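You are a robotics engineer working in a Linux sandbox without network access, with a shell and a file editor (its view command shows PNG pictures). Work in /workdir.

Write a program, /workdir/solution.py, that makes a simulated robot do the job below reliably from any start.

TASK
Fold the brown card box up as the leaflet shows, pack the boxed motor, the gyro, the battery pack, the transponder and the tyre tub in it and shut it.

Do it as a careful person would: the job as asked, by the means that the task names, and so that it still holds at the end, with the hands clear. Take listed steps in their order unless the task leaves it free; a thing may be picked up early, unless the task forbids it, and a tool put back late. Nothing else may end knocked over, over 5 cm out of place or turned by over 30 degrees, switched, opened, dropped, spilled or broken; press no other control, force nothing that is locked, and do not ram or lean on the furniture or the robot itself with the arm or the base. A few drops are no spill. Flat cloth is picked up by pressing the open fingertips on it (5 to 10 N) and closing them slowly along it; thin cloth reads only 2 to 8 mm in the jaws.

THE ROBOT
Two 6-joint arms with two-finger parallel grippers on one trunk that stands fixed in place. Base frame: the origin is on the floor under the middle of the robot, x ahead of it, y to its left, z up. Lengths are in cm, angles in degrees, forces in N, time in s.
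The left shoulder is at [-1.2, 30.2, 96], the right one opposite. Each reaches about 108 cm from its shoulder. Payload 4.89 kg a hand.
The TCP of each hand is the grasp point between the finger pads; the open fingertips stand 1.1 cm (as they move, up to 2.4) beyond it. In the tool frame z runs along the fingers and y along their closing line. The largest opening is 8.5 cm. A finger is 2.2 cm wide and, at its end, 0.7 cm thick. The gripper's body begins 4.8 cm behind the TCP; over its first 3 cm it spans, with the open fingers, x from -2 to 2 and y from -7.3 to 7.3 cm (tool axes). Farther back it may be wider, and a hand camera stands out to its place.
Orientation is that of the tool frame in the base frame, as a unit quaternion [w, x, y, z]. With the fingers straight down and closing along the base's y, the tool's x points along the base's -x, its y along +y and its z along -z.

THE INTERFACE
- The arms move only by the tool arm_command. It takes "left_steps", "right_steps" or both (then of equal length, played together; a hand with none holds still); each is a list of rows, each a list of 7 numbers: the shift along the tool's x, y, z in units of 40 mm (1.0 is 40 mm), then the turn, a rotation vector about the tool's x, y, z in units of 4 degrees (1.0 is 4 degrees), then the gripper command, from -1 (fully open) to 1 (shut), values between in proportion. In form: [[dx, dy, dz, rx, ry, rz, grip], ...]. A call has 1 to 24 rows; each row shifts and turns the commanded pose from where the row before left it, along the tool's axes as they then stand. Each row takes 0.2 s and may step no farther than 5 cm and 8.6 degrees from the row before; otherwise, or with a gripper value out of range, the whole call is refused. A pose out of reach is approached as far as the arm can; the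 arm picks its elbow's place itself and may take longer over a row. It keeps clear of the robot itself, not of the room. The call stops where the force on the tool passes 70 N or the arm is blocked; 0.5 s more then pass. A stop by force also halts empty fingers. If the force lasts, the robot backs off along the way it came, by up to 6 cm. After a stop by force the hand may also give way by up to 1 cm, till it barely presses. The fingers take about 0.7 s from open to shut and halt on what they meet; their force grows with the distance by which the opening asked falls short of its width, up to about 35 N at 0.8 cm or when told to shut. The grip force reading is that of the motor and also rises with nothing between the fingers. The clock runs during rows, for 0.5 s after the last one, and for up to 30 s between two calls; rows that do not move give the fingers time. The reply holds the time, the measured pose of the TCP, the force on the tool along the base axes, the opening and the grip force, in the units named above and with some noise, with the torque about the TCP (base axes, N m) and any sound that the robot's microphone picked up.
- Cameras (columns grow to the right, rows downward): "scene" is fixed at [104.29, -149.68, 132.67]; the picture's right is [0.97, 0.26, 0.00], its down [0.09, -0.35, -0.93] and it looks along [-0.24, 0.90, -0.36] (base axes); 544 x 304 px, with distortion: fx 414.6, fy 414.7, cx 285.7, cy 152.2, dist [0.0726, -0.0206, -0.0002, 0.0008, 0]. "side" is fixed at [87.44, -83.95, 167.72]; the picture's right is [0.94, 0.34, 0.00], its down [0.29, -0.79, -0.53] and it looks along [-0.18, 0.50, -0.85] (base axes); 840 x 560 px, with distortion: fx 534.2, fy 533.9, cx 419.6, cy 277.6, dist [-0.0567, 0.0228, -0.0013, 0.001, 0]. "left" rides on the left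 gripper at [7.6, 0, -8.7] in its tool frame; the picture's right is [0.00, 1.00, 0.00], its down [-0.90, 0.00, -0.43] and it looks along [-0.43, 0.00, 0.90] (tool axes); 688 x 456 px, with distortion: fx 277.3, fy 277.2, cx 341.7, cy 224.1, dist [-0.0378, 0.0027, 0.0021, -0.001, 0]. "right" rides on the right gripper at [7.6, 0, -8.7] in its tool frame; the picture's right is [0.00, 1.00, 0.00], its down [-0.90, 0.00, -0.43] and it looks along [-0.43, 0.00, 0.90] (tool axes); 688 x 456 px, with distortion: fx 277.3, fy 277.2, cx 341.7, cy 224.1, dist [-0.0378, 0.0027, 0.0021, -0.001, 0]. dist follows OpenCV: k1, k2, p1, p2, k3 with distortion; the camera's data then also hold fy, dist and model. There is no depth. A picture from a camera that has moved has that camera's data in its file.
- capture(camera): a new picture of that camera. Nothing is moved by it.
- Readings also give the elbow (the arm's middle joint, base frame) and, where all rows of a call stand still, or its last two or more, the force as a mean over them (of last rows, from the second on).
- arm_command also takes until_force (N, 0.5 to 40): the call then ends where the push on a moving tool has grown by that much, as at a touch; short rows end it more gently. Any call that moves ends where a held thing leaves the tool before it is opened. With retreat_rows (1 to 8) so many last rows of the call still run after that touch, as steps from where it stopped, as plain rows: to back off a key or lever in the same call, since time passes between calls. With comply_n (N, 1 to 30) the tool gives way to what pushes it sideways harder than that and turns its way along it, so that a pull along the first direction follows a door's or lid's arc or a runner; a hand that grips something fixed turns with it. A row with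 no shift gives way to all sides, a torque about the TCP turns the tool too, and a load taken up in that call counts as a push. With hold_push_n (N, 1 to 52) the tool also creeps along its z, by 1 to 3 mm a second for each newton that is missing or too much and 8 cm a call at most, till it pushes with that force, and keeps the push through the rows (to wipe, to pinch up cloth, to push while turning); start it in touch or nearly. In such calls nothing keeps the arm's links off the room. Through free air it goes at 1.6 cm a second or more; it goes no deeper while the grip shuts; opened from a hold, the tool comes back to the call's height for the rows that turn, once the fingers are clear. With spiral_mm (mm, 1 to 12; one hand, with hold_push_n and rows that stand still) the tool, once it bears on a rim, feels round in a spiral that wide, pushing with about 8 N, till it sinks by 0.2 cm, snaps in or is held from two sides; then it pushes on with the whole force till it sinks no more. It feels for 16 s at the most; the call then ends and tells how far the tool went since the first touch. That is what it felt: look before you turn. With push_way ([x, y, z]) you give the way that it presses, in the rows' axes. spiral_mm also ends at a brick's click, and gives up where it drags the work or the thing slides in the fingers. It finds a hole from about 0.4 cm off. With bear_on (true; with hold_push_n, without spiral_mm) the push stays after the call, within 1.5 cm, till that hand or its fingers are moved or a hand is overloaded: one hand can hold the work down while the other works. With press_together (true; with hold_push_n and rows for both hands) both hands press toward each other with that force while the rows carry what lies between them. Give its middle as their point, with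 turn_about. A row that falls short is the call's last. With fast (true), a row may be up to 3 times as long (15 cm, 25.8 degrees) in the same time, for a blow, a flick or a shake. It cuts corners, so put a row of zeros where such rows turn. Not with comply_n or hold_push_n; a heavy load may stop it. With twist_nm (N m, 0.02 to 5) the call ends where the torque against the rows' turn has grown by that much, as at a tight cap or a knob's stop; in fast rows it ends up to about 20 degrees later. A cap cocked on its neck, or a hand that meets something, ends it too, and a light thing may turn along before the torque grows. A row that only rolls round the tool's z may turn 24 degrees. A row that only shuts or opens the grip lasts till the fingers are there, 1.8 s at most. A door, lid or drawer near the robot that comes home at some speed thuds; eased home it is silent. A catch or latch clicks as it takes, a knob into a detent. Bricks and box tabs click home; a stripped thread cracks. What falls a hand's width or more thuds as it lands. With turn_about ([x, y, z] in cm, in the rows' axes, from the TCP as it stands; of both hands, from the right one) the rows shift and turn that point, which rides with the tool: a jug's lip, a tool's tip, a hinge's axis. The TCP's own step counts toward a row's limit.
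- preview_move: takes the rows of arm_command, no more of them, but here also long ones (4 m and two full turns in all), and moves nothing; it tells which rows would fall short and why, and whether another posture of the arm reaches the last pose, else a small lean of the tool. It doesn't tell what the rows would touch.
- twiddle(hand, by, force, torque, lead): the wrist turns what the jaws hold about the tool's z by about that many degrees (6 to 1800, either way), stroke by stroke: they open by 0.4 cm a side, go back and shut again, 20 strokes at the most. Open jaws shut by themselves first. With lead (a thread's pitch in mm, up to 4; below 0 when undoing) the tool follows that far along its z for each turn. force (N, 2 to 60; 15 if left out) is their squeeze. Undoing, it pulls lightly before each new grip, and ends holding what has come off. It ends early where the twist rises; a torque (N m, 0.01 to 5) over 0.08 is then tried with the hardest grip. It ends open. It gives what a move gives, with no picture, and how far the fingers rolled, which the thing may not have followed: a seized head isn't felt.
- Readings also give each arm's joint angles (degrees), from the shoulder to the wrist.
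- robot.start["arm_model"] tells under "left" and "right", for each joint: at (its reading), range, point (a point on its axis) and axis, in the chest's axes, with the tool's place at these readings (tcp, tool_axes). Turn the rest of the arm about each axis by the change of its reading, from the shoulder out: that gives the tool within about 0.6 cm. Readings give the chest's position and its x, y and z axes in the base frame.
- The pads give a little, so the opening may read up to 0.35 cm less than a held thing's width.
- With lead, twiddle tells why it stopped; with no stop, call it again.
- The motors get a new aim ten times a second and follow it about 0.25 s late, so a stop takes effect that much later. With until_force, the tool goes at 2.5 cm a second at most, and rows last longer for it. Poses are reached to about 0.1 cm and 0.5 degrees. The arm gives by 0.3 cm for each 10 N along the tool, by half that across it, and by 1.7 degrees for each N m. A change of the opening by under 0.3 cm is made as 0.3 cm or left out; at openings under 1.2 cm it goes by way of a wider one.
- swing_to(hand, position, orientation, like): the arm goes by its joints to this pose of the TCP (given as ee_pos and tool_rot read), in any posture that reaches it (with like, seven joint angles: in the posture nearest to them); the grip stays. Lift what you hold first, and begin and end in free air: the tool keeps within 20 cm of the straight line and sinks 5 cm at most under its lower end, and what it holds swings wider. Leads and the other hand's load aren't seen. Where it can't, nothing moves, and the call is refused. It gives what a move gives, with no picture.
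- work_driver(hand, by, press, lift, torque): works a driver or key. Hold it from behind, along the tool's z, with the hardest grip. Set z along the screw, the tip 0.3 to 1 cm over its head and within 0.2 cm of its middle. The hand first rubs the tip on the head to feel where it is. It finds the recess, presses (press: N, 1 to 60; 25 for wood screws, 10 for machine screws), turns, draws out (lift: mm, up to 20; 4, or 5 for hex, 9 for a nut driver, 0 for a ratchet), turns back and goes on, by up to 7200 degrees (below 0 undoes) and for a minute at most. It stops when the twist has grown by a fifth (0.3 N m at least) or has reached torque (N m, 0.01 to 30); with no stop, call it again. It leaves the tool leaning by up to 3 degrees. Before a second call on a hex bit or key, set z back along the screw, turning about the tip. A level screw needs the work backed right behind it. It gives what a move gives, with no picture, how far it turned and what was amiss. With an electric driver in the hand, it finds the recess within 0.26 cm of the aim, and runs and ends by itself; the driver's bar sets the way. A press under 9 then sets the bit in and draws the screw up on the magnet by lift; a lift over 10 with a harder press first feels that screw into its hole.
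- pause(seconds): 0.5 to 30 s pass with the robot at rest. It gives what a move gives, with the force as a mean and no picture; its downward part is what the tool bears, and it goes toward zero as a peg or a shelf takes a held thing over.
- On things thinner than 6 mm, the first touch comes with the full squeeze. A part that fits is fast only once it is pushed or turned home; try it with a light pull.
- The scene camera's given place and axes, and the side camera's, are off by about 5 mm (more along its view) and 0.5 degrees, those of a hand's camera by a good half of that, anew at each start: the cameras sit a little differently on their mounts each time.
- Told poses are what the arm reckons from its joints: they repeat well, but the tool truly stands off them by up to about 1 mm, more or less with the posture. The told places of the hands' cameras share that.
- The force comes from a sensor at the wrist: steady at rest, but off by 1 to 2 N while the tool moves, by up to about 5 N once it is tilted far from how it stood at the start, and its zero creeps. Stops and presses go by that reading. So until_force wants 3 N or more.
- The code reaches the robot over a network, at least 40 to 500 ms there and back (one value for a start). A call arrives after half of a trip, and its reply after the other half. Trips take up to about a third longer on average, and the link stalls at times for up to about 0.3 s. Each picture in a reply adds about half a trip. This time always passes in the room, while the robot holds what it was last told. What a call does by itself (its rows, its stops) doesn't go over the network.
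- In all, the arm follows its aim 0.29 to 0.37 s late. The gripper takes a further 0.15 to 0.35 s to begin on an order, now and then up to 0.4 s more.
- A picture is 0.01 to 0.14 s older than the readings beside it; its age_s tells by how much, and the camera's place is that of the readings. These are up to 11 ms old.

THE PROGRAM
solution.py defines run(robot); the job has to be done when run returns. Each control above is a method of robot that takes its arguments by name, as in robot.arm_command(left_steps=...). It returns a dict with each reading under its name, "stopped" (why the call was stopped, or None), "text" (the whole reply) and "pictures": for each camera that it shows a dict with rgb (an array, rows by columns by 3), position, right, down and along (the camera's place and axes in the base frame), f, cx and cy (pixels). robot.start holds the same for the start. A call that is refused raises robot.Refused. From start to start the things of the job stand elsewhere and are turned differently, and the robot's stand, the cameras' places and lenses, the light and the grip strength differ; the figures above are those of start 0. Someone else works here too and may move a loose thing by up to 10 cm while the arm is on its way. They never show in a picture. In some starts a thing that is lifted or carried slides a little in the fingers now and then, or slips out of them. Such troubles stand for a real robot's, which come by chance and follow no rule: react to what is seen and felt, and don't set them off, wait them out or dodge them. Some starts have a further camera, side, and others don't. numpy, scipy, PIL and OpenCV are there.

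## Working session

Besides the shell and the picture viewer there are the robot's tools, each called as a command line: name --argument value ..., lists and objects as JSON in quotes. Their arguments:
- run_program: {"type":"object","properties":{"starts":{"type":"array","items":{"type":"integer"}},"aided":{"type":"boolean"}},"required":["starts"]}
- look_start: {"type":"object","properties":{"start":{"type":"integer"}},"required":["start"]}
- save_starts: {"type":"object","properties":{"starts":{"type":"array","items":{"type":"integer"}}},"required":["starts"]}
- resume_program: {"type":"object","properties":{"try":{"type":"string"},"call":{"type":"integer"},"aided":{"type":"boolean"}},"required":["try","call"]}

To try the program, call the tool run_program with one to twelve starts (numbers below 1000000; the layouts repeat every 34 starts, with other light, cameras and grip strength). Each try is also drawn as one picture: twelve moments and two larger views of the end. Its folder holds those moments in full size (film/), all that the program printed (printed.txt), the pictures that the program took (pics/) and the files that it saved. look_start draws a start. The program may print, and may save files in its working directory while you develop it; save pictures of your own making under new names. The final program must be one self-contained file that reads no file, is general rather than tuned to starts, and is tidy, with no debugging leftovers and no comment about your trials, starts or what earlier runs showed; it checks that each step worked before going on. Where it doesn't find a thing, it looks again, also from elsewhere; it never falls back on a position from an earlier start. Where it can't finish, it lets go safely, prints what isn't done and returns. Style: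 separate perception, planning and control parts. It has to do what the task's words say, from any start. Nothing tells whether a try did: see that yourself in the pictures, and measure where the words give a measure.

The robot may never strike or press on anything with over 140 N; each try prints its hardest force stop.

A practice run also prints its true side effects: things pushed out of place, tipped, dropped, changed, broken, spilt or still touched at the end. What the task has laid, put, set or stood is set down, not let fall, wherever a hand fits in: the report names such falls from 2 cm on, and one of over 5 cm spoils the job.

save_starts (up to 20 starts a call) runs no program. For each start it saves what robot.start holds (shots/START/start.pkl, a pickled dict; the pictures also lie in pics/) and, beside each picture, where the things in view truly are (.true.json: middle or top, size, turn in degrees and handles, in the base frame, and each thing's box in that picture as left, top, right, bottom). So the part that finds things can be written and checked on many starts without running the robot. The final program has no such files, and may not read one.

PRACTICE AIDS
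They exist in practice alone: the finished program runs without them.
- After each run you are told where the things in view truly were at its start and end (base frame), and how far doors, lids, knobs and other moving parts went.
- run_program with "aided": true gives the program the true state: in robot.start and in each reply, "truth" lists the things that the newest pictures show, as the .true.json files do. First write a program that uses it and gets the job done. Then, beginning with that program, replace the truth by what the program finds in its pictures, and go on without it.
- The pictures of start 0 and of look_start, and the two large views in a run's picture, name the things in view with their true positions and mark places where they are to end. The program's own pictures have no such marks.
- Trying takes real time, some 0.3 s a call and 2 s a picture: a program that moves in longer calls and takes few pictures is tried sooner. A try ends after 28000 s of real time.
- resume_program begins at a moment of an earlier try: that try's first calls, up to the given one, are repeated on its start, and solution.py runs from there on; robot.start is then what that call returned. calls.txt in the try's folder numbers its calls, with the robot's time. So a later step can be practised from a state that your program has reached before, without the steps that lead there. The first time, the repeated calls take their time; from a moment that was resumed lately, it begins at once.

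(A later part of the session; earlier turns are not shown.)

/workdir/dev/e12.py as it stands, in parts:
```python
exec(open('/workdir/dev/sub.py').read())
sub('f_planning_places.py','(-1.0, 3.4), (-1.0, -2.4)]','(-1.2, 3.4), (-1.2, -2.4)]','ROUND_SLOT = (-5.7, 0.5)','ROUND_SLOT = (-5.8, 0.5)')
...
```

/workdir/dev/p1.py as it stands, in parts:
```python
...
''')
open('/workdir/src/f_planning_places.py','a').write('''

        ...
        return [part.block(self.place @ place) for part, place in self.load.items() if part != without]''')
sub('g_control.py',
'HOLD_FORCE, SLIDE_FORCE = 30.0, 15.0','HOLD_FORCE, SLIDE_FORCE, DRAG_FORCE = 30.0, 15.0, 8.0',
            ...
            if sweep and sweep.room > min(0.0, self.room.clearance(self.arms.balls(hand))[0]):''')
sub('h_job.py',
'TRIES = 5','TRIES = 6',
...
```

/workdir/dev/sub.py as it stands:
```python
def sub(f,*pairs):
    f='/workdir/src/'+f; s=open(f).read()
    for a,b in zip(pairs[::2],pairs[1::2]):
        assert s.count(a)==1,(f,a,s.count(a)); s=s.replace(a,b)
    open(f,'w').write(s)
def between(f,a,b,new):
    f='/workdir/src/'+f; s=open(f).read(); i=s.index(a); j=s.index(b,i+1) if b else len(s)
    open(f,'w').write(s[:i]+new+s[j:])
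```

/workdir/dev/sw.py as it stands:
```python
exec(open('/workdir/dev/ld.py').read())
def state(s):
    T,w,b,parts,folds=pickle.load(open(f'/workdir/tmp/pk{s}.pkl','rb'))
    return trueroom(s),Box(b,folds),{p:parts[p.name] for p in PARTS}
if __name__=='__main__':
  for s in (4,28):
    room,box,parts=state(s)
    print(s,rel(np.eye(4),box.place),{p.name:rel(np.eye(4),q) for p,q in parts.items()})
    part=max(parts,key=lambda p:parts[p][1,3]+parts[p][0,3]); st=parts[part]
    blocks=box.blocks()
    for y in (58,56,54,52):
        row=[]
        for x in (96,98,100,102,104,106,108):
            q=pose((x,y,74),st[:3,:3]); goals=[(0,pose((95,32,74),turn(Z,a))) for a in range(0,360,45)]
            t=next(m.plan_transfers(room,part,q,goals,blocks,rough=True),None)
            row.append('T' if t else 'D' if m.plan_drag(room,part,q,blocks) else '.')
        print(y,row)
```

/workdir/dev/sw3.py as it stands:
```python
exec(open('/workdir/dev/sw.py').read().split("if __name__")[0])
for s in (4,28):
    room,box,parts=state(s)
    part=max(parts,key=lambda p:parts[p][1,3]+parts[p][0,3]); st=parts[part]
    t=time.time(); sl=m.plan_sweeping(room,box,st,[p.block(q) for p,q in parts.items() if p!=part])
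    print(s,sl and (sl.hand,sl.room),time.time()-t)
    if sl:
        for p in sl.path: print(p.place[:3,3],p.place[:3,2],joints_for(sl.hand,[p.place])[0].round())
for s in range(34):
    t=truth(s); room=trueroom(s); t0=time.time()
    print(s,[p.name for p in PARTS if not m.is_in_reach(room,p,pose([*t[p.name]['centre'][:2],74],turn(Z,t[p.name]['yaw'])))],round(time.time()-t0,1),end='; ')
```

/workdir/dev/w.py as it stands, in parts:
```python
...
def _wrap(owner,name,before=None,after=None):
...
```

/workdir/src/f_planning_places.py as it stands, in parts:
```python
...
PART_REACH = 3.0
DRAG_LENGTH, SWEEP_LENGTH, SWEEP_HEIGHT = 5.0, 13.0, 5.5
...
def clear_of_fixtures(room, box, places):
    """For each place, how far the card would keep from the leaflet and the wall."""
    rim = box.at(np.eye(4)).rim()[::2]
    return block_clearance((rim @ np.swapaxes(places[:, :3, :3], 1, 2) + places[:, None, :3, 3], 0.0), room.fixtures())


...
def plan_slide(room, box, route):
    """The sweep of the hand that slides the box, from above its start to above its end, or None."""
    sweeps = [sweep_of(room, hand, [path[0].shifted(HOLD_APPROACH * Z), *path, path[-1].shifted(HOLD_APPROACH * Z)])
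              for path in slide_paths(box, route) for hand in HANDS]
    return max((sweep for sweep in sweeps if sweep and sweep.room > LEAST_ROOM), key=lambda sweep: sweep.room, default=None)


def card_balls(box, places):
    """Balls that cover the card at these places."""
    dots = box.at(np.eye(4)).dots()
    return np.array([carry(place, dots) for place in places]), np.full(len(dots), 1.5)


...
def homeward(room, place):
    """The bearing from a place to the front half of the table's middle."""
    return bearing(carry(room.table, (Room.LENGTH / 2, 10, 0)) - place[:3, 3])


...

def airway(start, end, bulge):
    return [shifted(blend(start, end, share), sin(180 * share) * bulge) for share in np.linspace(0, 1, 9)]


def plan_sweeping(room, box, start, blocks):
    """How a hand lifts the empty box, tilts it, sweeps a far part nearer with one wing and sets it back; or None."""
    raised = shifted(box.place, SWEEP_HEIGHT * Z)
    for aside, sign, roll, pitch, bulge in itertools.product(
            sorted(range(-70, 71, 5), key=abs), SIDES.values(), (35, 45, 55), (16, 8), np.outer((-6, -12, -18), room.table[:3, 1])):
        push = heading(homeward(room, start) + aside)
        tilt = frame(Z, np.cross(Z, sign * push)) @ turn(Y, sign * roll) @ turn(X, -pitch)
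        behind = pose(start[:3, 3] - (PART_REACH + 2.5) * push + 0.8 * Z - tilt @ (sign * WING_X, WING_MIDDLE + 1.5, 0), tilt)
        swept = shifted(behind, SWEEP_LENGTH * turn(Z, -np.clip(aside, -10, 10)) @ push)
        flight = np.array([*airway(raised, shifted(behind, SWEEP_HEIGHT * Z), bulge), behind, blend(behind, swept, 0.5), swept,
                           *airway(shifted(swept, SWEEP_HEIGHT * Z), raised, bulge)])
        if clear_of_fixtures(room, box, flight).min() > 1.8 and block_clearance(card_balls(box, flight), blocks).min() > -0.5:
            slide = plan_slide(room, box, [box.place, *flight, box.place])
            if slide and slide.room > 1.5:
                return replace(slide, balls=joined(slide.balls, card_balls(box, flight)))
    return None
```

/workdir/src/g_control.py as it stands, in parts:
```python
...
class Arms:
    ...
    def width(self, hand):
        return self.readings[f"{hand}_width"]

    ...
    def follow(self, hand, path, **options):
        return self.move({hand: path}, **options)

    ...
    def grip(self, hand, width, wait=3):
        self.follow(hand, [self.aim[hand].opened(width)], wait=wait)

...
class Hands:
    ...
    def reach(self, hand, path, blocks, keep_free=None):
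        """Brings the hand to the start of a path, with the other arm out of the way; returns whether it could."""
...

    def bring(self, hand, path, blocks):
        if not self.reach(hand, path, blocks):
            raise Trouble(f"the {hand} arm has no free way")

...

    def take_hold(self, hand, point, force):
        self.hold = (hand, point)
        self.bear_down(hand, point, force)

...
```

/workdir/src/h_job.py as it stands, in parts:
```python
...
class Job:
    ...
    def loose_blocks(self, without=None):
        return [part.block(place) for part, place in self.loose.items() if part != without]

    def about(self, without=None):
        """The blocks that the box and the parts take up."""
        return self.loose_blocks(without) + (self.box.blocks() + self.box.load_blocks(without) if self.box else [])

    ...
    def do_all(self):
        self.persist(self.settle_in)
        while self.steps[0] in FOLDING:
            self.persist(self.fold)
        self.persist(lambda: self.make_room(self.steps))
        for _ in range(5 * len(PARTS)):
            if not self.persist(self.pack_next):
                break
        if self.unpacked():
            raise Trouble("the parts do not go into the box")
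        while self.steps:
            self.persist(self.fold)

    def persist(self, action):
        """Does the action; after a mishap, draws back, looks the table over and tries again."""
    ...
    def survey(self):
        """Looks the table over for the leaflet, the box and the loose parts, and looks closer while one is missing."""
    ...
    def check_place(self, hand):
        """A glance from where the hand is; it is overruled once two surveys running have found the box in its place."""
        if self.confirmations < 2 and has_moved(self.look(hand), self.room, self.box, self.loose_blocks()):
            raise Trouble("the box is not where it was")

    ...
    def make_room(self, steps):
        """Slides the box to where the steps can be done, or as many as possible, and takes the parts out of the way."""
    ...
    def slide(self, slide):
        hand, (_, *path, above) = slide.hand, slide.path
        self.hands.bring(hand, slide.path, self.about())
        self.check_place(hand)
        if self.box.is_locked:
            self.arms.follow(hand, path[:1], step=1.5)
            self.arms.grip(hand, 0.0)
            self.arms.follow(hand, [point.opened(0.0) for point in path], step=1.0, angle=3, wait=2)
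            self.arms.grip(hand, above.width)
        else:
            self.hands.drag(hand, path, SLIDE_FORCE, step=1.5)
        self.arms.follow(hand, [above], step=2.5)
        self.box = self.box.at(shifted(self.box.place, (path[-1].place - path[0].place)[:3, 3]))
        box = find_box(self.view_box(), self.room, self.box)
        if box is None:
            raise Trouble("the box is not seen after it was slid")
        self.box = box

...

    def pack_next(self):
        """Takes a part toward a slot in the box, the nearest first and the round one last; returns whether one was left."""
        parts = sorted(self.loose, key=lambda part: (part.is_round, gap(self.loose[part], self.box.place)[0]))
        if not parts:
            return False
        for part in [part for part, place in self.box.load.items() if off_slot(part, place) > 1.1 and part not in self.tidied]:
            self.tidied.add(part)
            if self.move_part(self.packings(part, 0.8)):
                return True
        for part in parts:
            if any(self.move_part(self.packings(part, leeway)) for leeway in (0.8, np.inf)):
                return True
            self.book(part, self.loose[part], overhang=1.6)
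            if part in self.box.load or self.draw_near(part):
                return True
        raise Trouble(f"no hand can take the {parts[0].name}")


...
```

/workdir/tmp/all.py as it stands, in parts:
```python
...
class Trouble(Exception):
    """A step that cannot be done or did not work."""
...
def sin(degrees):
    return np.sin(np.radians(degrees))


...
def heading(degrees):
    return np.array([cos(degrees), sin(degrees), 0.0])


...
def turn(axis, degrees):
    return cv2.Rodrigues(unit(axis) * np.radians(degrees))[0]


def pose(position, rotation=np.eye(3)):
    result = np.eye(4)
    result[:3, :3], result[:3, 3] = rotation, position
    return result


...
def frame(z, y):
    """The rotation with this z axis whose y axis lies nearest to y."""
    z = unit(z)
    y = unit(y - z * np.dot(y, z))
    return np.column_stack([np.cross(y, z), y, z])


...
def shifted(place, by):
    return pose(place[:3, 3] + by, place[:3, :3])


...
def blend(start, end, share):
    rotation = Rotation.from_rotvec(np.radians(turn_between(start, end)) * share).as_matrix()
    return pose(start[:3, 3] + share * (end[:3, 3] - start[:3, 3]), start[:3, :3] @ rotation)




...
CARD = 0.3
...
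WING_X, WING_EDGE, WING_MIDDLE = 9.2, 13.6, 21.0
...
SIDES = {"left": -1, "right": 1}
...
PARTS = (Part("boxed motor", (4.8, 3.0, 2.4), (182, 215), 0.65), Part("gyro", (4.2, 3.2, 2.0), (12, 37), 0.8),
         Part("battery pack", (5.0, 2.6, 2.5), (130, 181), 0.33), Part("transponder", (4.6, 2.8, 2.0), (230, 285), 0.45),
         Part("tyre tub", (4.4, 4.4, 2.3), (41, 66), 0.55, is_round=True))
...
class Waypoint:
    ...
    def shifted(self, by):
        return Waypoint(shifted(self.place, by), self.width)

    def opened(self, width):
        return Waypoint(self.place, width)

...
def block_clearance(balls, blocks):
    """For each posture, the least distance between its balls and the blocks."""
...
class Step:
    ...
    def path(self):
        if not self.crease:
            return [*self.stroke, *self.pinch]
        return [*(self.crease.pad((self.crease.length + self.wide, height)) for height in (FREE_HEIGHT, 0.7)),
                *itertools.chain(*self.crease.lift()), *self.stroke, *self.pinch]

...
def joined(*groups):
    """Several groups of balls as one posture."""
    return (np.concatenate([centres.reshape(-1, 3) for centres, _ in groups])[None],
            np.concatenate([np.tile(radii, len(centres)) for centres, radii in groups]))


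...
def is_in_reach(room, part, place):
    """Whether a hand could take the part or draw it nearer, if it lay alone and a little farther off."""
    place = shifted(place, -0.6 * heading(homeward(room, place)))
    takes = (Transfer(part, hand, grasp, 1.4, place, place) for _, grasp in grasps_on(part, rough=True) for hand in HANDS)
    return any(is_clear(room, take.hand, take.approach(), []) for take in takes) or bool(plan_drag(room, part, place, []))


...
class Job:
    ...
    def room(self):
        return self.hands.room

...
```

View /workdir/shots/4/pics/000_scene.png

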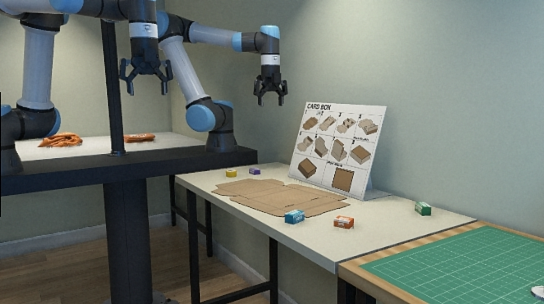

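```bash
cd /workdir; cp -r src dev/src_087; cat > dev/_e.py <<'EOF'
exec(open('/workdir/dev/sub.py').read())
s=open('/workdir/src/f_planning_places.py').read()
s=s[:s.index("def airway(")]+'''def plan_sweeping(room, box, start, blocks):
    """How a hand lifts the empty box, tilts it, sweeps a far part nearer with one wing and sets it back; or None."""
    raised, shares = shifted(box.place, SWEEP_HEIGHT * Z), np.linspace(0, 1, 9)
    for aside, sign, roll, pitch, detour in itertools.product(
            sorted(range(-70, 71, 5), key=abs), SIDES.values(), (35, 45, 55), (16, 12, 8), (6, 12, 18)):
        push = heading(homeward(room, start) + aside)
        tilt = frame(Z, np.cross(Z, sign * push)) @ turn(Y, sign * roll) @ turn(X, -pitch)
        behind = pose(start[:3, 3] - (PART_REACH + 2.5) * push + 0.8 * Z - tilt @ (sign * WING_X, WING_MIDDLE + 1.5, 0), tilt)
        swept = shifted(behind, SWEEP_LENGTH * turn(Z, -np.clip(aside, -10, 10)) @ push)
        flight = np.array([*(shifted(blend(raised, shifted(behind, SWEEP_HEIGHT * Z), share),
                                     -detour * sin(180 * share) * room.table[:3, 1]) for share in shares),
                           behind, blend(behind, swept, 0.5), swept])
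        card = card_balls(box, flight)
        if clear_of_fixtures(room, box, flight).min() > 1.8 and block_clearance(card, blocks).min() > -1.0:
            slide = plan_slide(room, box, [box.place, *flight, *flight[-2::-1], box.place])
            if slide and slide.room > 1.5:
                return replace(slide, balls=joined(slide.balls, card))
    return None
'''
open('/workdir/src/f_planning_places.py','w').write(s)
EOF
python dev/_e.py; cd dev; sed -i 's/^for s in range(34):/for s in []:/' sw3.py; python sw3.py; sed -n 150,288p ../src/e_strokes.py
```

```text
4 ('left', np.float64(2.3872967835342775)) 2.560528516769409
[64.74 29.97 88.26] [ 0.  0. -1.] [ -1.  23. 103. 125.  90. 113.]
[64.74 29.97 79.26] [ 0.  0. -1.] [ -1.  31. 106. 138.  90. 113.]
[64.74 29.97 84.76] [ 0.  0. -1.] [ -1.  26. 104. 130.  90. 113.]
[71.7  21.85 86.99] [ 0.11  0.09 -0.99] [  8.  33.  91. 130.  96. 108.]
[78.08 14.82 88.95] [ 0.24  0.15 -0.96] [ 14.  40.  78. 130. 102.  99.]
[83.93  9.92 90.59] [ 0.38  0.17 -0.91] [ 18.  47.  66. 132. 106.  87.]
[89.35  7.89 91.91] [ 0.51  0.15 -0.85] [ 19.  53.  58. 138. 108.  72.]
[94.48  9.08 92.9 ] [ 0.62  0.1  -0.78] [ 16.  57.  53. 147. 106.  53.]
[99.48 13.34 93.59] [ 0.71  0.02 -0.7 ] [ 11.  60.  51. 156.  99.  34.]
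[104.49  20.14  94.04] [ 0.77 -0.09 -0.63] [  4.  63.  47. 162.  88.  15.]
[109.7   28.57  94.31] [ 0.8  -0.22 -0.56] [ -4.  71.  35. 160.  74.  -3.]
[109.7   28.57  88.81] [ 0.8  -0.22 -0.56] [ -4.  74.  35. 164.  74.  -3.]
[103.28  27.54  88.81] [ 0.8  -0.22 -0.56] [ -3.  64.  58. 176.  75.  -2.]
[96.87 26.51 88.81] [ 0.8  -0.22 -0.56] [ -3.  56.  74. 185.  75.  -2.]
[103.28  27.54  88.81] [ 0.8  -0.22 -0.56] [ -3.  64.  58. 176.  75.  -2.]
[109.7   28.57  88.81] [ 0.8  -0.22 -0.56] [ -4.  74.  35. 164.  74.  -3.]
[109.7   28.57  94.31] [ 0.8  -0.22 -0.56] [ -4.  71.  35. 160.  74.  -3.]
[104.49  20.14  94.04] [ 0.77 -0.09 -0.63] [  4.  63.  47. 162.  88.  15.]
[99.48 13.34 93.59] [ 0.71  0.02 -0.7 ] [ 11.  60.  51. 156.  99.  34.]
[94.48  9.08 92.9 ] [ 0.62  0.1  -0.78] [ 16.  57.  53. 147. 106.  53.]
[89.35  7.89 91.91] [ 0.51  0.15 -0.85] [ 19.  53.  58. 138. 108.  72.]
[83.93  9.92 90.59] [ 0.38  0.17 -0.91] [ 18.  47.  66. 132. 106.  87.]
[78.08 14.82 88.95] [ 0.24  0.15 -0.96] [ 14.  40.  78. 130. 102.  99.]
[71.7  21.85 86.99] [ 0.11  0.09 -0.99] [  8.  33.  91. 130.  96. 108.]
[64.74 29.97 84.76] [ 0.  0. -1.] [ -1.  26. 104. 130.  90. 113.]
[64.74 29.97 79.26] [ 0.  0. -1.] [ -1.  31. 106. 138.  90. 113.]
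[64.74 29.97 88.26] [ 0.  0. -1.] [ -1.  23. 103. 125.  90. 113.]
28 ('left', np.float64(2.9323827905394806)) 1.889235258102417
[68.63 30.91 88.26] [ 0.  0. -1.] [ -2.  27.  96. 123.  90. 108.]
[68.63 30.91 79.26] [ 0.  0. -1.] [ -2.  35. 100. 134.  90. 108.]
[68.63 30.91 84.76] [ 0.  0. -1.] [ -2.  30.  98. 128.  90. 108.]
[74.9  24.98 87.09] [ 0.12  0.08 -0.99] [  5.  35.  87. 129.  95. 102.]
[80.64 19.81 89.16] [ 0.25  0.14 -0.96] [ 10.  40.  77. 131. 100.  93.]
[85.91 16.13 90.93] [ 0.38  0.16 -0.91] [ 13.  46.  69. 135. 104.  81.]
[90.8  14.47 92.39] [ 0.51  0.14 -0.85] [ 13.  50.  62. 141. 105.  66.]
[95.43 15.06 93.53] [ 0.63  0.09 -0.78] [ 12.  54.  58. 150. 102.  50.]
[99.95 17.85 94.38] [ 0.72  0.01 -0.7 ] [  8.  58.  54. 157.  96.  33.]
[104.49  22.46  94.99] [ 0.78 -0.1  -0.62] [  3.  62.  49. 162.  86.  16.]
[109.2   28.31  95.41] [ 0.8  -0.22 -0.55] [ -3.  69.  37. 161.  74.   0.]
[109.2   28.31  89.91] [ 0.8  -0.22 -0.55] [ -3.  73.  38. 165.  74.   0.]
[102.89  26.74  89.91] [ 0.8  -0.22 -0.55] [ -3.  63.  59. 177.  75.   1.]
[96.58 25.18 89.91] [ 0.8  -0.22 -0.55] [ -2.  55.  74. 185.  76.   1.]
[102.89  26.74  89.91] [ 0.8  -0.22 -0.55] [ -3.  63.  59. 177.  75.   1.]
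[109.2   28.31  89.91] [ 0.8  -0.22 -0.55] [ -3.  73.  38. 165.  74.   0.]
[109.2   28.31  95.41] [ 0.8  -0.22 -0.55] [ -3.  69.  37. 161.  74.   0.]
[104.49  22.46  94.99] [ 0.78 -0.1  -0.62] [  3.  62.  49. 162.  86.  16.]
[99.95 17.85 94.38] [ 0.72  0.01 -0.7 ] [  8.  58.  54. 157.  96.  33.]
[95.43 15.06 93.53] [ 0.63  0.09 -0.78] [ 12.  54.  58. 150. 102.  50.]
[90.8  14.47 92.39] [ 0.51  0.14 -0.85] [ 13.  50.  62. 141. 105.  66.]
[85.91 16.13 90.93] [ 0.38  0.16 -0.91] [ 13.  46.  69. 135. 104.  81.]
[80.64 19.81 89.16] [ 0.25  0.14 -0.96] [ 10.  40.  77. 131. 100.  93.]
[74.9  24.98 87.09] [ 0.12  0.08 -0.99] [  5.  35.  87. 129.  95. 102.]
[68.63 30.91 84.76] [ 0.  0. -1.] [ -2.  30.  98. 128.  90. 108.]
[68.63 30.91 79.26] [ 0.  0. -1.] [ -2.  35. 100. 134.  90. 108.]
[68.63 30.91 88.26] [ 0.  0. -1.] [ -2.  27.  96. 123.  90. 108.]


def lid_lift_stroke(flap, to=55.0):
    """The fingers take the lid by its flap and lift it, a little taut, so that the back crease gives."""
    def holding(angle, width=0.0):
        slope = angle + flap - 0.2 * angle
        tip = (FLAP_Y - WALL_Y + min(0.12, angle / 30)) * heading(angle) + 1.8 * heading(slope)
        return fingertip_at(BACK_CREASE.origin + tip[0] * Y + (tip[1] + CREASE_HEIGHT) * Z,
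                            -Y * cos(slope) - Z * sin(slope), Y, width)

    rest = sprung_back(to)
    return [holding(0, 4.0).drawn_back(5.0).shifted(4 * Z), holding(0, 4.0).drawn_back(4.0), holding(0, 4.0),
            *dwell(holding(0)), *(holding(angle) for angle in np.linspace(0, to, 8)), holding((to + rest) / 2),
            holding(rest), *dwell(holding(rest, 4.0)), holding(rest, 4.0).drawn_back(6.0)]


def on_flap(slope, flap, radius, lean, off=0.0):
    """The shut fingers, leaning forward, with their inner edge on the flap's outer face."""
    edge = flap_point(TUCKING_BACK, slope - TUCKING_BACK, flap, radius) + off * heading(slope + flap - 90)[:2]
    return FRONT_CREASE.shut_fingers(np.array([-2 * WALL_Y - edge[0], edge[1]]) + PAD_HALF_WIDTH * heading(-lean)[:2], lean)


def on_front_wall(lean):
    return FRONT_CREASE.shut_fingers((0.1, 5.5), lean)


def tuck_strokes(lean):
    """The paths of the hand that lowers the lid and, in step, of that which leaves the front wall to tuck the flap in."""
    hold, back = on_front_wall(lean), TUCKING_BACK
    ready, tucked = on_flap(156, 42, 3.3, lean, off=1.3), on_flap(167, 105, 2.1, lean)
    waiting, away = ready.shifted(-2.5 * Y), tucked.shifted(3 * Z - 5 * Y)
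    shares = np.linspace(0.25, 1, 4)
    rows = [(90, 145, hold.shifted(0.6 * Z)), (90, 145, hold.shifted(Z - 5 * Y)), (90, 145, waiting),
            (88, 150, waiting), (back, 157, waiting), (back, 157, ready)]
    rows += [(back, 157, on_flap(156, flap, radius, lean))
             for flap, radius in zip(np.linspace(53, 107, 6), np.linspace(3.3, 2.8, 6))]
    rows += [(back, 157 + 12 * share, on_flap(156 + 11 * share, 107 - 2 * share, 2.8 - 0.7 * share, lean)) for share in shares]
    rows += [(back + 3 * share, 169 + 6 * share, tucked.shifted(-2.5 * share ** 2 * Y)) for share in shares]
    rows += [(87, 175, away), (89, 178, away), (90, 183, away), (90, 183, away)]
    leave = [astride_lid(90, 181).shifted(0.6 * Y + up * Z) for up in (0.6, 6)]
    return [astride_lid(*row[:2]) for row in rows] + leave, [row[2] for row in rows] + [away] * 2


@dataclass(eq=False)
class Step:
    """A step of the leaflet: one hand holds a panel down while the other folds another with the stroke.

    passes are folds that the card goes through on the way, result those at which it should come to rest, and
    outcomes all at which it may. With a crease, the panel is first lifted off the table by its edge, under a
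    push of press. pinch is a stroke that follows till the tabs lock, and again the step to take after a half success.
    looks is how many pictures it takes to be sure of the result.
    """
    title: str
    panel: str
    stroke: list
    passes: list
    result: dict
    outcomes: list = None
    tolerance: float = 13.0
    held: str = "floor"
    crease: Crease = None
    press: float = 9.0
    wide: float = 0.8
    pace: float = 0.6
    pinch: list = ()
    again: "Step" = None
    looks: int = 1

    def __post_init__(self):
        self.outcomes = self.outcomes or [{self.panel: angle} for angle in range(-34 if "ear" in self.panel else 0, 114, 2)]

    @cached_property
    def path(self):
        if not self.crease:
            return [*self.stroke, *self.pinch]
        return [*(self.crease.pad((self.crease.length + self.wide, height)) for height in (FREE_HEIGHT, 0.7)),
                *itertools.chain(*self.crease.lift()), *self.stroke, *self.pinch]

    def is_done(self, folds):
        return all(abs(folds[name] - angle) < self.tolerance for name, angle in self.result.items() if name in folds)


def edge_fold(title, name, length, to, result, **options):
    crease = Crease(name, length)
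    passes = [{name: angle} for angle in (0, 90, min(to, 155))]
    return Step(title, name, crease.push_over(to), passes, result, crease=crease, **options)


def side_step(side):
    def folds(angle):
        return {side: angle, **{f"{side} {end} ear": np.interp(angle, (66, 80), (0, -29)) for end in ENDS}}

    return edge_fold(f"fold the {side} side up", side, SIDE_EDGE - SIDE_X, 166, folds(84),
                     outcomes=[folds(angle) for angle in range(0, 100, 2)])


def ear_step(side, end):
    ear = f"{side} {end} ear"
    passes = [{side: 88, ear: angle} for angle in (0, 90, 130, 163)]
    return Step(f"turn the {ear} in", ear, ear_stroke(side, end), passes, {ear: 93}, pace=0.5)


def locking_step():
    def folds(*rows):
        return [dict(zip(("front", "top", "inner"), row)) for row in rows]

    locked, = folds((90, 83, 96))
    outcomes = folds(*((front, top, 0) for front in range(0, 90, 11) for top in (15, 48, 81)),
                     *((87, 97, inner) for inner in (10, 25, 40, 55)), (25, 40, 70), (50, 70, 55))
    again = roll_over_stroke(35)
    step = Step("roll the front wall over the ears", "front", [again[0].shifted(FREE_HEIGHT * Z), *again],
                folds((50, 81, 0), (90, 80, 4), (90, 90, 50)), {**locked, **dict.fromkeys(SIDES, 90)},
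                outcomes, pace=0.5, pinch=pinch_stroke())
    return replace(step, stroke=roll_over_stroke(), crease=FRONT_CREASE, press=10.0, wide=3.0, again=step)


FOLDING = [
    *(side_step(side) for side in SIDES),
    *(ear_step(side, end) for end in ENDS for side in SIDES),
    edge_fold("crease the top of the front wall", "top", INNER_END - TOP_Y, 156, {"top": 81}, press=6.0),
    locking_step(),
    *(edge_fold(f"fold the {side} wing up", f"{side} wing", WING_EDGE - WING_X, 178, {f"{side} wing": 95}, held="lid")
      for side in SIDES),
    edge_fold("fold the flap up", "flap", FLAP_END - FLAP_Y, 108, {"flap": 55}, held="lid"),
]
RAISING = Step("raise the lid", "back", lid_lift_stroke(55), [{"back": angle} for angle in (0, 30, 55)], {"back": 16},
               tolerance=7.0, held="top", pace=1.2)
SHUT = {"back": 88, "lid": 94, "flap": 84}
LID_STATES = [
    *({"back": 87, "lid": lid, "flap": 89} for lid in range(70, 93, 2)),
    *({"back": back, "lid": lid, "flap": 55} for back in range(12, 44, 2) for lid in (0, 4, 8)),
    *({"back": back, "lid": lid, "flap": 55} for back in range(44, 55, 2) for lid in range(0, 57, 2)),
]
SHUTTING = Step("shut the box", "back", lower_lid_stroke(), [], SHUT, [SHUT, *LID_STATES],
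                tolerance=7.5, held="top", pace=0.8, looks=2)
CLOSING = [RAISING, SHUTTING]
WALL_LEANS = (25, 15, 35)
HOLD_SPOTS = {"floor": list(itertools.product((-5, 0, 5), (-3.5, 0, 3.5))),
              "lid": list(itertools.product((-4, 0, 4), (16, 19, 22)))}
```

```bash
cd /workdir; cat > dev/_e.py <<'EOF'
exec(open('/workdir/dev/sub.py').read())
sub('g_control.py','''    def bring(self, hand, path, blocks):
        if not self.reach(hand, path, blocks):''','''    def bring(self, hand, path, blocks, keep_free=None):
        if not self.reach(hand, path, blocks, keep_free):''',
'''    def take_hold(self, hand, point, force):''','''    def carry_box(self, hand, path):
        """Takes the box by its front wall along the path, or back to where it stood if anything stops it."""
        self.arms.follow(hand, path[:1], step=1.5)
        self.arms.grip(hand, 0.0)
        passed = [path[0].opened(0.0)]
        try:
            for point in path[1:]:
                if self.arms.width(hand) < CARD:
                    raise Trouble("the box is not between the fingers")
                self.arms.follow(hand, [point.opened(0.0)], step=1.0, angle=3, wait=1)
                passed.append(point.opened(0.0))
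        except Trouble:
            self.arms.follow(hand, passed[::-1], step=1.0, angle=3, wait=2)
            raise
        self.arms.grip(hand, path[0].width)

    def take_hold(self, hand, point, force):''')
sub('h_job.py','''        self.hands.bring(hand, slide.path, self.about())
        self.check_place(hand)
        if self.box.is_locked:
            self.arms.follow(hand, path[:1], step=1.5)
            self.arms.grip(hand, 0.0)
            self.arms.follow(hand, [point.opened(0.0) for point in path], step=1.0, angle=3, wait=2)
            self.arms.grip(hand, above.width)
''','''        self.hands.bring(hand, slide.path, self.about(), slide.balls)
        self.check_place(hand)
        if self.box.is_locked:
            self.hands.carry_box(hand, path)
''','''        self.persist(lambda: self.make_room(self.steps))
''','''        self.persist(self.sweep_near)
        self.persist(lambda: self.make_room(self.steps))
''','''    def pack_next(self):''','''    def sweep_near(self):
        """Sweeps the parts that no hand can get at nearer with the box, while that is empty."""
        for part in PARTS:
            for _ in range(3):
                is_far = not self.box.load and not is_in_reach(self.room, part, self.loose[part])
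                sweeping = is_far and plan_sweeping(self.room, self.box, self.loose[part], self.loose_blocks(part))
                if not sweeping:
                    break
                self.slide(sweeping)
                self.survey()

    def pack_next(self):''')
EOF
python dev/_e.py; cat >> dev/w.py <<'EOF'
_wrap(_G,'plan_sweeping',None,lambda r,*a:f"{r and (r.hand,r.room)}")
EOF
dev/mk.sh dev/w.py; cat dev/both.sh; cat dev/lg.sh
```

```text
#!/bin/bash
# dev/both.sh "[layouts]" [save|load]
cd /workdir; python dev/fake.py "list($1)[::2]" $2 > tmp/f0.txt 2>&1 & python dev/fake.py "list($1)[1::2]" $2 > tmp/f1.txt 2>&1; wait
cat tmp/f0.txt tmp/f1.txt | sort -n | sed 's/Mishap: //g; s/cal4 //g' | cut -c1-${W:-220}
#!/bin/bash
# dev/lg.sh run [from] [to]
awk -v a=${2:-0} -v b=${3:-99999} '{n=substr($1,2)+0; if (substr($1,1,1)!="[" || (n>=a && n<=b)) print}' /workdir/runs/$1/log.txt | grep -v "find_part\|press -> .* True" | sed 's/ cpu[0-2]$//; s/stopped in //; s/the commanded pose.*{/{/; s/array//g; s/'"'"'//g' | cut -c1-${W:-230}
```

run_program --starts '[4,28]' --aided true

```text
start 4: the program ran to its end; ended at 1732 s after 705 calls; force stops 0; side effects: none; picture: runs/088_start4/film.png
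truly, at the start (base frame, cm): brown card box middle [75.1, 33.1, 74.1], turned 99.0 degrees; boxed motor middle [94.5, 22.4, 75.2], turned 107.0 degrees; brown card box inside top [74.9, 33.1, 74.3], turned 99.0 degrees; gyro middle [104.6, 30.8, 75.0], turned -155.0 degrees; battery pack middle [108.6, 56.4, 75.2], turned -29.0 degrees; transponder middle [36.6, 42.4, 75.0], turned 0.0 degrees; tyre tub middle [35.2, 32.6, 75.1], turned -156.0 degrees; brown card box right lid wing middle [53.9, 41.2, 74.1], turned to 0.0 degrees (shut 90.0, open 0.0); brown card box lid flap middle [47.0, 28.9, 74.1], turned to 0.0 degrees (shut 90.0, open 0.0); card box leaflet middle [70.0, 57.0, 88.5], turned 0.0 degrees; brown card box right back ear middle [63.5, 43.7, 74.1], turned to 0.0 degrees (shut 90.0, open 0.0); brown card box lid middle [55.9, 30.3, 74.1], turned to 0.0 degrees (shut 90.0, open 0.0); brown card box left lid wing middle [57.2, 19.2, 74.1], turned to 0.0 degrees (shut 90.0, open 0.0); brown card box left back ear middle [67.1, 19.6, 74.1], turned to 0.0 degrees (shut 90.0, open 0.0); brown card box back wall middle [65.2, 31.7, 74.1], turned to -0.0 degrees (shut 90.0, open 0.0)
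truly, at the end (base frame, cm): brown card box middle [62.1, 27.1, 74.1], turned 107.0 degrees; boxed motor middle [63.5, 32.0, 75.5], turned -163.0 degrees; brown card box inside top [62.0, 27.1, 74.3], turned 107.0 degrees; gyro middle [64.8, 26.8, 75.3], turned -164.0 degrees; battery pack middle [96.6, 52.3, 75.3], turned -16.0 degrees; transponder middle [57.9, 30.3, 75.3], turned 17.0 degrees; tyre tub middle [27.0, 36.3, 75.1], turned -156.0 degrees; card box leaflet middle [70.0, 57.0, 88.5], turned 0.0 degrees; brown card box wall top middle [68.9, 29.3, 79.3], turned to 87.3 degrees (shut 90.0, open 0.0); brown card box right front ear middle [66.9, 35.7, 76.7], turned to 89.6 degrees (shut 90.0, open 0.0); brown card box front wall middle [69.2, 29.3, 76.7], turned to 89.4 degrees (shut 90.0, open 0.0); brown card box inner wall middle [68.5, 29.1, 76.8], turned to 91.9 degrees (shut 90.0, open 0.0); brown card box left front ear middle [70.9, 22.8, 76.7], turned to 89.6 degrees (shut 90.0, open 0.0); brown card box right side middle [59.3, 36.3, 76.7], turned to 90.2 degrees (shut 90.0, open 0.0); brown card box left side middle [65.0, 17.9, 76.7], turned to 90.2 degrees (shut 90.0, open 0.0)
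truly, parts that move: brown card box right lid wing turns from 90 (shut) to 0 (open) degrees: 0 at the start, 0 to 166.2 on the way, 95.4 at the end; brown card box lid flap turns from 90 (shut) to 0 (open) degrees: 0 at the start, 0 to 93.2 on the way, 54.6 at the end; brown card box right back ear turns from 90 (shut) to 0 (open) degrees: 0 at the start, -40.5 to 164.7 on the way, 92.6 at the end; brown card box lid turns from 90 (shut) to 0 (open) degrees: 0 at the start, -0.1 to 0.2 on the way, -0 at the end; brown card box left lid wing turns from 90 (shut) to 0 (open) degrees: 0 at the start, 0 to 167.4 on the way, 96 at the end; brown card box left back ear turns from 90 (shut) to 0 (open) degrees: 0 at the start, -30.1 to 163.2 on the way, 92.3 at the end; brown card box back wall turns from 90 (shut) to 0 (open) degrees: -0 at the start, -0.2 to 0.2 on the way, 0 at the end; brown card box inner wall turns from 90 (shut) to 0 (open) degrees: -0 at the start, -0 to 108.4 on the way, 91.9 at the end
[704] Stopped: the parts do not go into the box. Not done: pack the battery pack; pack the tyre tub; raise the lid; shut the box.

start 28: the program ran to its end; ended at 218 s after 47 calls; force stops 0; side effects: none; picture: runs/088_start28/film.png
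truly, at the start (base frame, cm): brown card box middle [76.0, 32.9, 74.1], turned 85.0 degrees; boxed motor middle [104.8, 23.6, 75.2], turned 146.0 degrees; brown card box inside top [75.8, 32.9, 74.3], turned 85.0 degrees; gyro middle [107.4, 55.2, 75.0], turned -15.0 degrees; battery pack middle [102.9, 31.3, 75.2], turned 45.0 degrees; transponder middle [45.1, 21.5, 75.0], turned 47.0 degrees; tyre tub middle [39.0, 39.7, 75.1], turned 80.0 degrees; card box leaflet middle [70.0, 57.1, 88.5], turned 0.0 degrees; brown card box right lid wing middle [57.2, 45.6, 74.1], turned to 0.0 degrees (shut 90.0, open 0.0); brown card box left lid wing middle [55.4, 23.4, 74.1], turned to 0.0 degrees (shut 90.0, open 0.0); brown card box left back ear middle [65.1, 21.5, 74.1], turned to 0.0 degrees (shut 90.0, open 0.0); brown card box lid flap middle [47.7, 35.2, 74.1], turned to 0.0 degrees (shut 90.0, open 0.0); brown card box lid middle [56.6, 34.5, 74.1], turned to 0.0 degrees (shut 90.0, open 0.0); brown card box right back ear middle [67.1, 45.9, 74.1], turned to 0.0 degrees (shut 90.0, open 0.0); brown card box left side middle [75.0, 20.7, 74.1], turned to 0.0 degrees (shut 90.0, open 0.0); brown card box back wall middle [66.1, 33.7, 74.1], turned to -0.0 degrees (shut 90.0, open 0.0)
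truly, at the end (base frame, cm): brown card box middle [76.0, 32.9, 74.1], turned 85.0 degrees; boxed motor middle [104.8, 23.6, 75.2], turned 146.0 degrees; brown card box inside top [75.8, 32.9, 74.3], turned 85.0 degrees; gyro middle [107.4, 55.2, 75.0], turned -15.0 degrees; battery pack middle [102.9, 31.3, 75.2], turned 45.0 degrees; transponder middle [27.2, 42.4, 75.0], turned 48.0 degrees; tyre tub middle [39.0, 39.7, 75.1], turned 80.0 degrees; card box leaflet middle [70.0, 57.1, 88.5], turned 0.0 degrees; brown card box right front ear middle [86.9, 44.3, 74.1], turned to -0.0 degrees (shut 90.0, open 0.0); brown card box front wall middle [86.0, 32.1, 74.1], turned to -0.0 degrees (shut 90.0, open 0.0); brown card box wall top middle [88.8, 31.9, 74.1], turned to -0.0 degrees (shut 90.0, open 0.0); brown card box inner wall middle [91.7, 31.7, 74.1], turned to -0.0 degrees (shut 90.0, open 0.0); brown card box right side middle [77.0, 45.1, 74.1], turned to 0.0 degrees (shut 90.0, open 0.0)
truly, parts that move: brown card box right lid wing turns from 90 (shut) to 0 (open) degrees: 0 at the start, 0 to 0 on the way, 0 at the end; brown card box left lid wing turns from 90 (shut) to 0 (open) degrees: 0 at the start, 0 to 0 on the way, 0 at the end; brown card box left back ear turns from 90 (shut) to 0 (open) degrees: 0 at the start, 0 to 0 on the way, 0 at the end; brown card box lid flap turns from 90 (shut) to 0 (open) degrees: 0 at the start, 0 to 0 on the way, 0 at the end; brown card box lid turns from 90 (shut) to 0 (open) degrees: 0 at the start, 0 to 0 on the way, 0 at the end; brown card box right back ear turns from 90 (shut) to 0 (open) degrees: 0 at the start, 0 to 0 on the way, 0 at the end; brown card box left side turns from 90 (shut) to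 0 (open) degrees: 0 at the start, 0 to 0 on the way, 0 at the end; brown card box back wall turns from 90 (shut) to 0 (open) degrees: -0 at the start, -0 to -0 on the way, -0 at the end
[16] Mishap: the tyre tub cannot be taken out of the way.
[23] Mishap: the tyre tub cannot be taken out of the way.
[27] Mishap: the tyre tub cannot be taken out of the way.
[31] Mishap: the tyre tub cannot be taken out of the way.
[35] Mishap: the tyre tub cannot be taken out of the way.
[39] Mishap: the tyre tub cannot be taken out of the way.
[43] Mishap: the tyre tub cannot be taken out of the way.
[47] Mishap: the tyre tub cannot be taken out of the way.
[47] Stopped: no success in 8 tries. Not done: fold the left side up; fold the right side up; turn the left front ear in; turn the right front ear in; turn the left back ear in; turn the right back ear in; crease the top of the front wall; roll the front wall over the ears; fold the left wing up; fold the right wing up; fold the flap up; pack the boxed motor; pack the gyro; pack the battery pack; pack the transponder; pack the tyre tub; raise the lid; shut the box.
```

```bash
cd /workdir; W=200 dev/lg.sh 088_start28 | head -30; echo; W=200 dev/lg.sh 088_start4 | awk '/plan_sweeping/{p=1} p' | head -90
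```

```text
[4 10s] calibrate -> n4 True boxerr [-0.2   0.14] -0.4{left: (([-0.12,  0.12, -0.07]), ([-0.06,  0.04, -0.15])), right: (([ 0.11, -0.02,  0.03]), ([ 0.12,  0.08, -0.01]))}
[4 10s] survey -> boxerr [-0.2   0.14] -0.4 at (55.8,17.7,86) boxed motor err [-0.21 -0.3 ] 0; gyro err [-0.    0.14] -1; battery pack err [-0.27 -0.06] -3; transponder err [-0.27 -0.17] -1; tyre tub 
[4 10s] plan_place -> 13 steps (38.0,13.5,116) cpu13
[6 35s] carry_out ======== transponder right lean 0 h5.0 (25.0,6.3,48) > (7.0,27.0,48) {}
[10 43s] grip -> right 0.0 got 2.74
[13 53s] STOP row 10 (right hand): the force on the tool changed by as much as was asked; {right: ([ 0., -0.,  1.])}
[14 55s] grip -> right 3.7 got 3.72
[16 57s] carry_out -> transponder err [-0.21 -0.06] 0
[16 57s] settle_in TROUBLE the tyre tub cannot be taken out of the way
[16 57s] PRINT Mishap: the tyre tub cannot be taken out of the way.
[23 77s] survey -> boxerr [-0.23  0.15] -0.4 at (55.8,17.8,86) boxed motor err [-0.21 -0.3 ] 0; gyro err [-0.    0.14] -1; battery pack err [-0.27 -0.06] -3; tyre tub err [-0.12 -0.21] -59; transponde
[23 77s] plan_place -> 13 steps (38.0,13.5,116) cpu12
[23 77s] settle_in TROUBLE the tyre tub cannot be taken out of the way
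[23 77s] PRINT Mishap: the tyre tub cannot be taken out of the way.
[27 100s] survey -> boxerr [-0.21  0.14] -0.4 at (55.8,17.8,86) boxed motor err [-0.21 -0.3 ] 0; gyro err [-0.    0.14] -1; battery pack err [-0.27 -0.06] -3; tyre tub err [-0.12 -0.21] -59; transpond
[27 100s] plan_place -> 13 steps (38.0,13.5,116) cpu12
[27 100s] settle_in TROUBLE the tyre tub cannot be taken out of the way
[27 100s] PRINT Mishap: the tyre tub cannot be taken out of the way.
[31 123s] survey -> boxerr [-0.22  0.14] -0.4 at (55.8,17.8,86) boxed motor err [-0.21 -0.3 ] 0; gyro err [-0.    0.14] -1; battery pack err [-0.27 -0.06] -3; tyre tub err [-0.12 -0.21] -59; transpond
[31 123s] plan_place -> 13 steps (38.0,13.5,116) cpu13
[31 123s] settle_in TROUBLE the tyre tub cannot be taken out of the way
[31 123s] PRINT Mishap: the tyre tub cannot be taken out of the way.
[35 147s] survey -> boxerr [-0.23  0.13] -0.4 at (55.8,17.8,86) boxed motor err [-0.21 -0.3 ] 0; gyro err [-0.    0.14] -1; battery pack err [-0.27 -0.06] -3; tyre tub err [-0.12 -0.21] -59; transpond
[35 147s] plan_place -> 13 steps (38.0,13.5,116) cpu12
[35 147s] settle_in TROUBLE the tyre tub cannot be taken out of the way
[35 147s] PRINT Mishap: the tyre tub cannot be taken out of the way.
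[39 170s] survey -> boxerr [-0.22  0.14] -0.4 at (55.8,17.8,86) boxed motor err [-0.21 -0.3 ] 0; gyro err [-0.    0.14] -1; battery pack err [-0.27 -0.06] -3; tyre tub err [-0.12 -0.21] -59; transpond
[39 170s] plan_place -> 13 steps (38.0,13.5,116) cpu12
[39 170s] settle_in TROUBLE the tyre tub cannot be taken out of the way
[39 170s] PRINT Mishap: the tyre tub cannot be taken out of the way.

[347 959s] plan_sweeping -> (left, np.float64(3.2689877677645276))
[347 959s] slide left from (40.9,9.6,102)
[350 973s] check_place -> left boxerr [0. 0.] 0.6
[352 978s] grip -> left 0.0 got 0.96
[377 1039s] grip -> left 3.0 got 3.04
[380 1044s] slide -> (41.2,9.7,102)boxerr [0.06 0.23] 0.6
[384 1052s] survey -> boxerr [-0.02  0.19] 0.6 at (41.1,9.8,102) boxed motor err [-0.34 -0.11] -0; gyro err [-0.08 -0.24] -1; transponder err [-0.16 -0.05] -1; tyre tub err [0.1  0.14] 21; battery pac
[384 1052s] plan_place -> 2 steps (42.0,12.0,107) cpu4
[384 1052s] slide left from (41.1,9.8,102)
[387 1067s] check_place -> left boxerr [-0.02  0.19] 0.6
[389 1072s] grip -> left 0.0 got 0.96
[398 1084s] grip -> left 3.0 got 3.04
[401 1088s] slide -> (42.3,12.2,107)boxerr [-0.08  0.16] 0.1
[404 1100s] carry_out ======== transponder right lean 0 h8.5 (16.8,27.4,-179) > (37.8,15.1,-163) {}
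[408 1109s] grip -> right 0.0 got 2.76
[411 1121s] STOP row 9 (right hand): the force on the tool changed by as much as was asked; {right: ([0., 1., 2.])}
[412 1123s] grip -> right 3.8 got 3.76
[414 1125s] check_place -> right boxerr [-0.08  0.16] 0.1
[415 1125s] carry_out -> transponder err [0.12 0.14] 0
[419 1145s] carry_out ======== boxed motor left lean 15 h8.5 (74.9,7.5,107) > (43.4,16.8,-163) {}
[423 1154s] grip -> left 0.0 got 3.0
[426 1166s] STOP row 8 (left hand): the force on the tool changed by as much as was asked; {left: ([-0.,  0.,  2.])}
[427 1168s] grip -> left 4.0 got 4.0
[429 1171s] check_place -> left boxerr [-0.08  0.16] 0.1
[430 1171s] carry_out -> boxed motor err [0.17 0.16] 0
[431 1176s] carry_out ======== gyro left lean 30 h8.5 (84.7,16.0,26) > (44.9,11.7,17) {}
[435 1186s] grip -> left 0.0 got 3.17
[439 1200s] STOP row 8 (left hand): the force on the tool changed by as much as was asked; {left: ([0., 0., 2.])}
[440 1202s] grip -> left 4.2 got 4.15
[442 1204s] check_place -> left boxerr [-0.08  0.16] 0.1
[443 1204s] carry_out -> gyro err [-0.07  0.03] -1
[443 1204s] draw_near ======== battery pack (76.9,39.8,133)
[460 1242s] draw_near -> True (75.4,34.9,137) battery pack err [-0.08  0.12] 7 cpu6
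[460 1242s] draw_near ======== battery pack (75.4,34.9,137)
[471 1268s] draw_near -> True (75.3,35.4,140) battery pack err [0.08 0.05] 3 cpu3
[471 1268s] draw_near ======== battery pack (75.3,35.4,140)
[482 1289s] draw_near -> True (75.5,35.9,142) battery pack err [0.11 0.03] 1
[482 1289s] draw_near ======== battery pack (75.5,35.9,142)
[493 1311s] draw_near -> True (75.6,36.2,146) battery pack err [0.03 0.04] 2 cpu3
[493 1311s] draw_near ======== battery pack (75.6,36.2,146)
[505 1335s] draw_near -> True (75.7,36.2,149) battery pack err [0.04 0.1 ] 1
[505 1335s] draw_near ======== battery pack (75.7,36.2,149)
[517 1359s] draw_near -> True (75.8,36.4,152) battery pack err [0.09 0.09] 1
[517 1359s] draw_near ======== battery pack (75.8,36.4,152)
[528 1381s] draw_near -> True (75.8,36.3,152) battery pack err [0.08 0.17] 2
[528 1381s] draw_near ======== battery pack (75.8,36.3,152)
[540 1404s] draw_near -> True (75.9,36.3,155) battery pack err [-0.01  0.13] 1
[540 1404s] draw_near ======== battery pack (75.9,36.3,155)
[551 1426s] draw_near -> True (76.0,36.4,156) battery pack err [0.04 0.09] 1 cpu3
[551 1426s] draw_near ======== battery pack (76.0,36.4,156)
[563 1449s] draw_near -> True (76.0,36.4,157) battery pack err [0.02 0.14] 1
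[563 1449s] draw_near ======== battery pack (76.0,36.4,157)
[575 1472s] draw_near -> True (76.1,36.6,158) battery pack err [0.04 0.09] 1
[575 1472s] draw_near ======== battery pack (76.1,36.6,158)
[587 1495s] draw_near -> True (76.3,36.9,156) battery pack err [ 0.04 -0.04] 3
[587 1495s] draw_near ======== battery pack (76.3,36.9,156)
[599 1520s] draw_near -> True (76.4,37.3,159) battery pack err [0.07 0.02] 1 cpu3
[599 1520s] draw_near ======== battery pack (76.4,37.3,159)
[610 1541s] draw_near -> True (76.4,37.5,158) battery pack err [0. 0.] 2
[610 1541s] draw_near ======== battery pack (76.4,37.5,158)
[622 1566s] draw_near -> True (76.5,37.7,157) battery pack err [-0.    0.06] 3 cpu3
[622 1566s] draw_near ======== battery pack (76.5,37.7,157)
[633 1587s] draw_near -> True (76.6,37.9,158) battery pack err [-0.01  0.08] 2
[633 1587s] draw_near ======== battery pack (76.6,37.9,158)
[645 1611s] draw_near -> True (76.8,38.2,159) battery pack err [0.02 0.07] 1 cpu3
[645 1611s] draw_near ======== battery pack (76.8,38.2,159)
[657 1635s] draw_near -> True (76.9,38.3,156) battery pack err [-0.    0.01] 4
[657 1635s] draw_near ======== battery pack (76.9,38.3,156)
[668 1657s] draw_near -> True (77.1,38.6,157) battery pack err [0.04 0.04] 3
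[668 1657s] draw_near ======== battery pack (77.1,38.6,157)
[679 1679s] draw_near -> True (77.2,38.9,157) battery pack err [-0.01  0.01] 4
[679 1679s] draw_near ======== battery pack (77.2,38.9,157)
[691 1702s] draw_near -> True (77.3,39.4,160) battery pack err [0.02 0.05] 3
[691 1702s] draw_near ======== battery pack (77.3,39.4,160)
[704 1730s] draw_near -> True (76.7,37.7,170) battery pack err [-0.09 -0.46] -6 cpu3
[704 1730s] PRINT Stopped: the parts do not go into the box. Not done: pack the battery pack; pack the tyre tub; raise the lid; shut the box.
[705 1732s] END cpu 148.001406986
```

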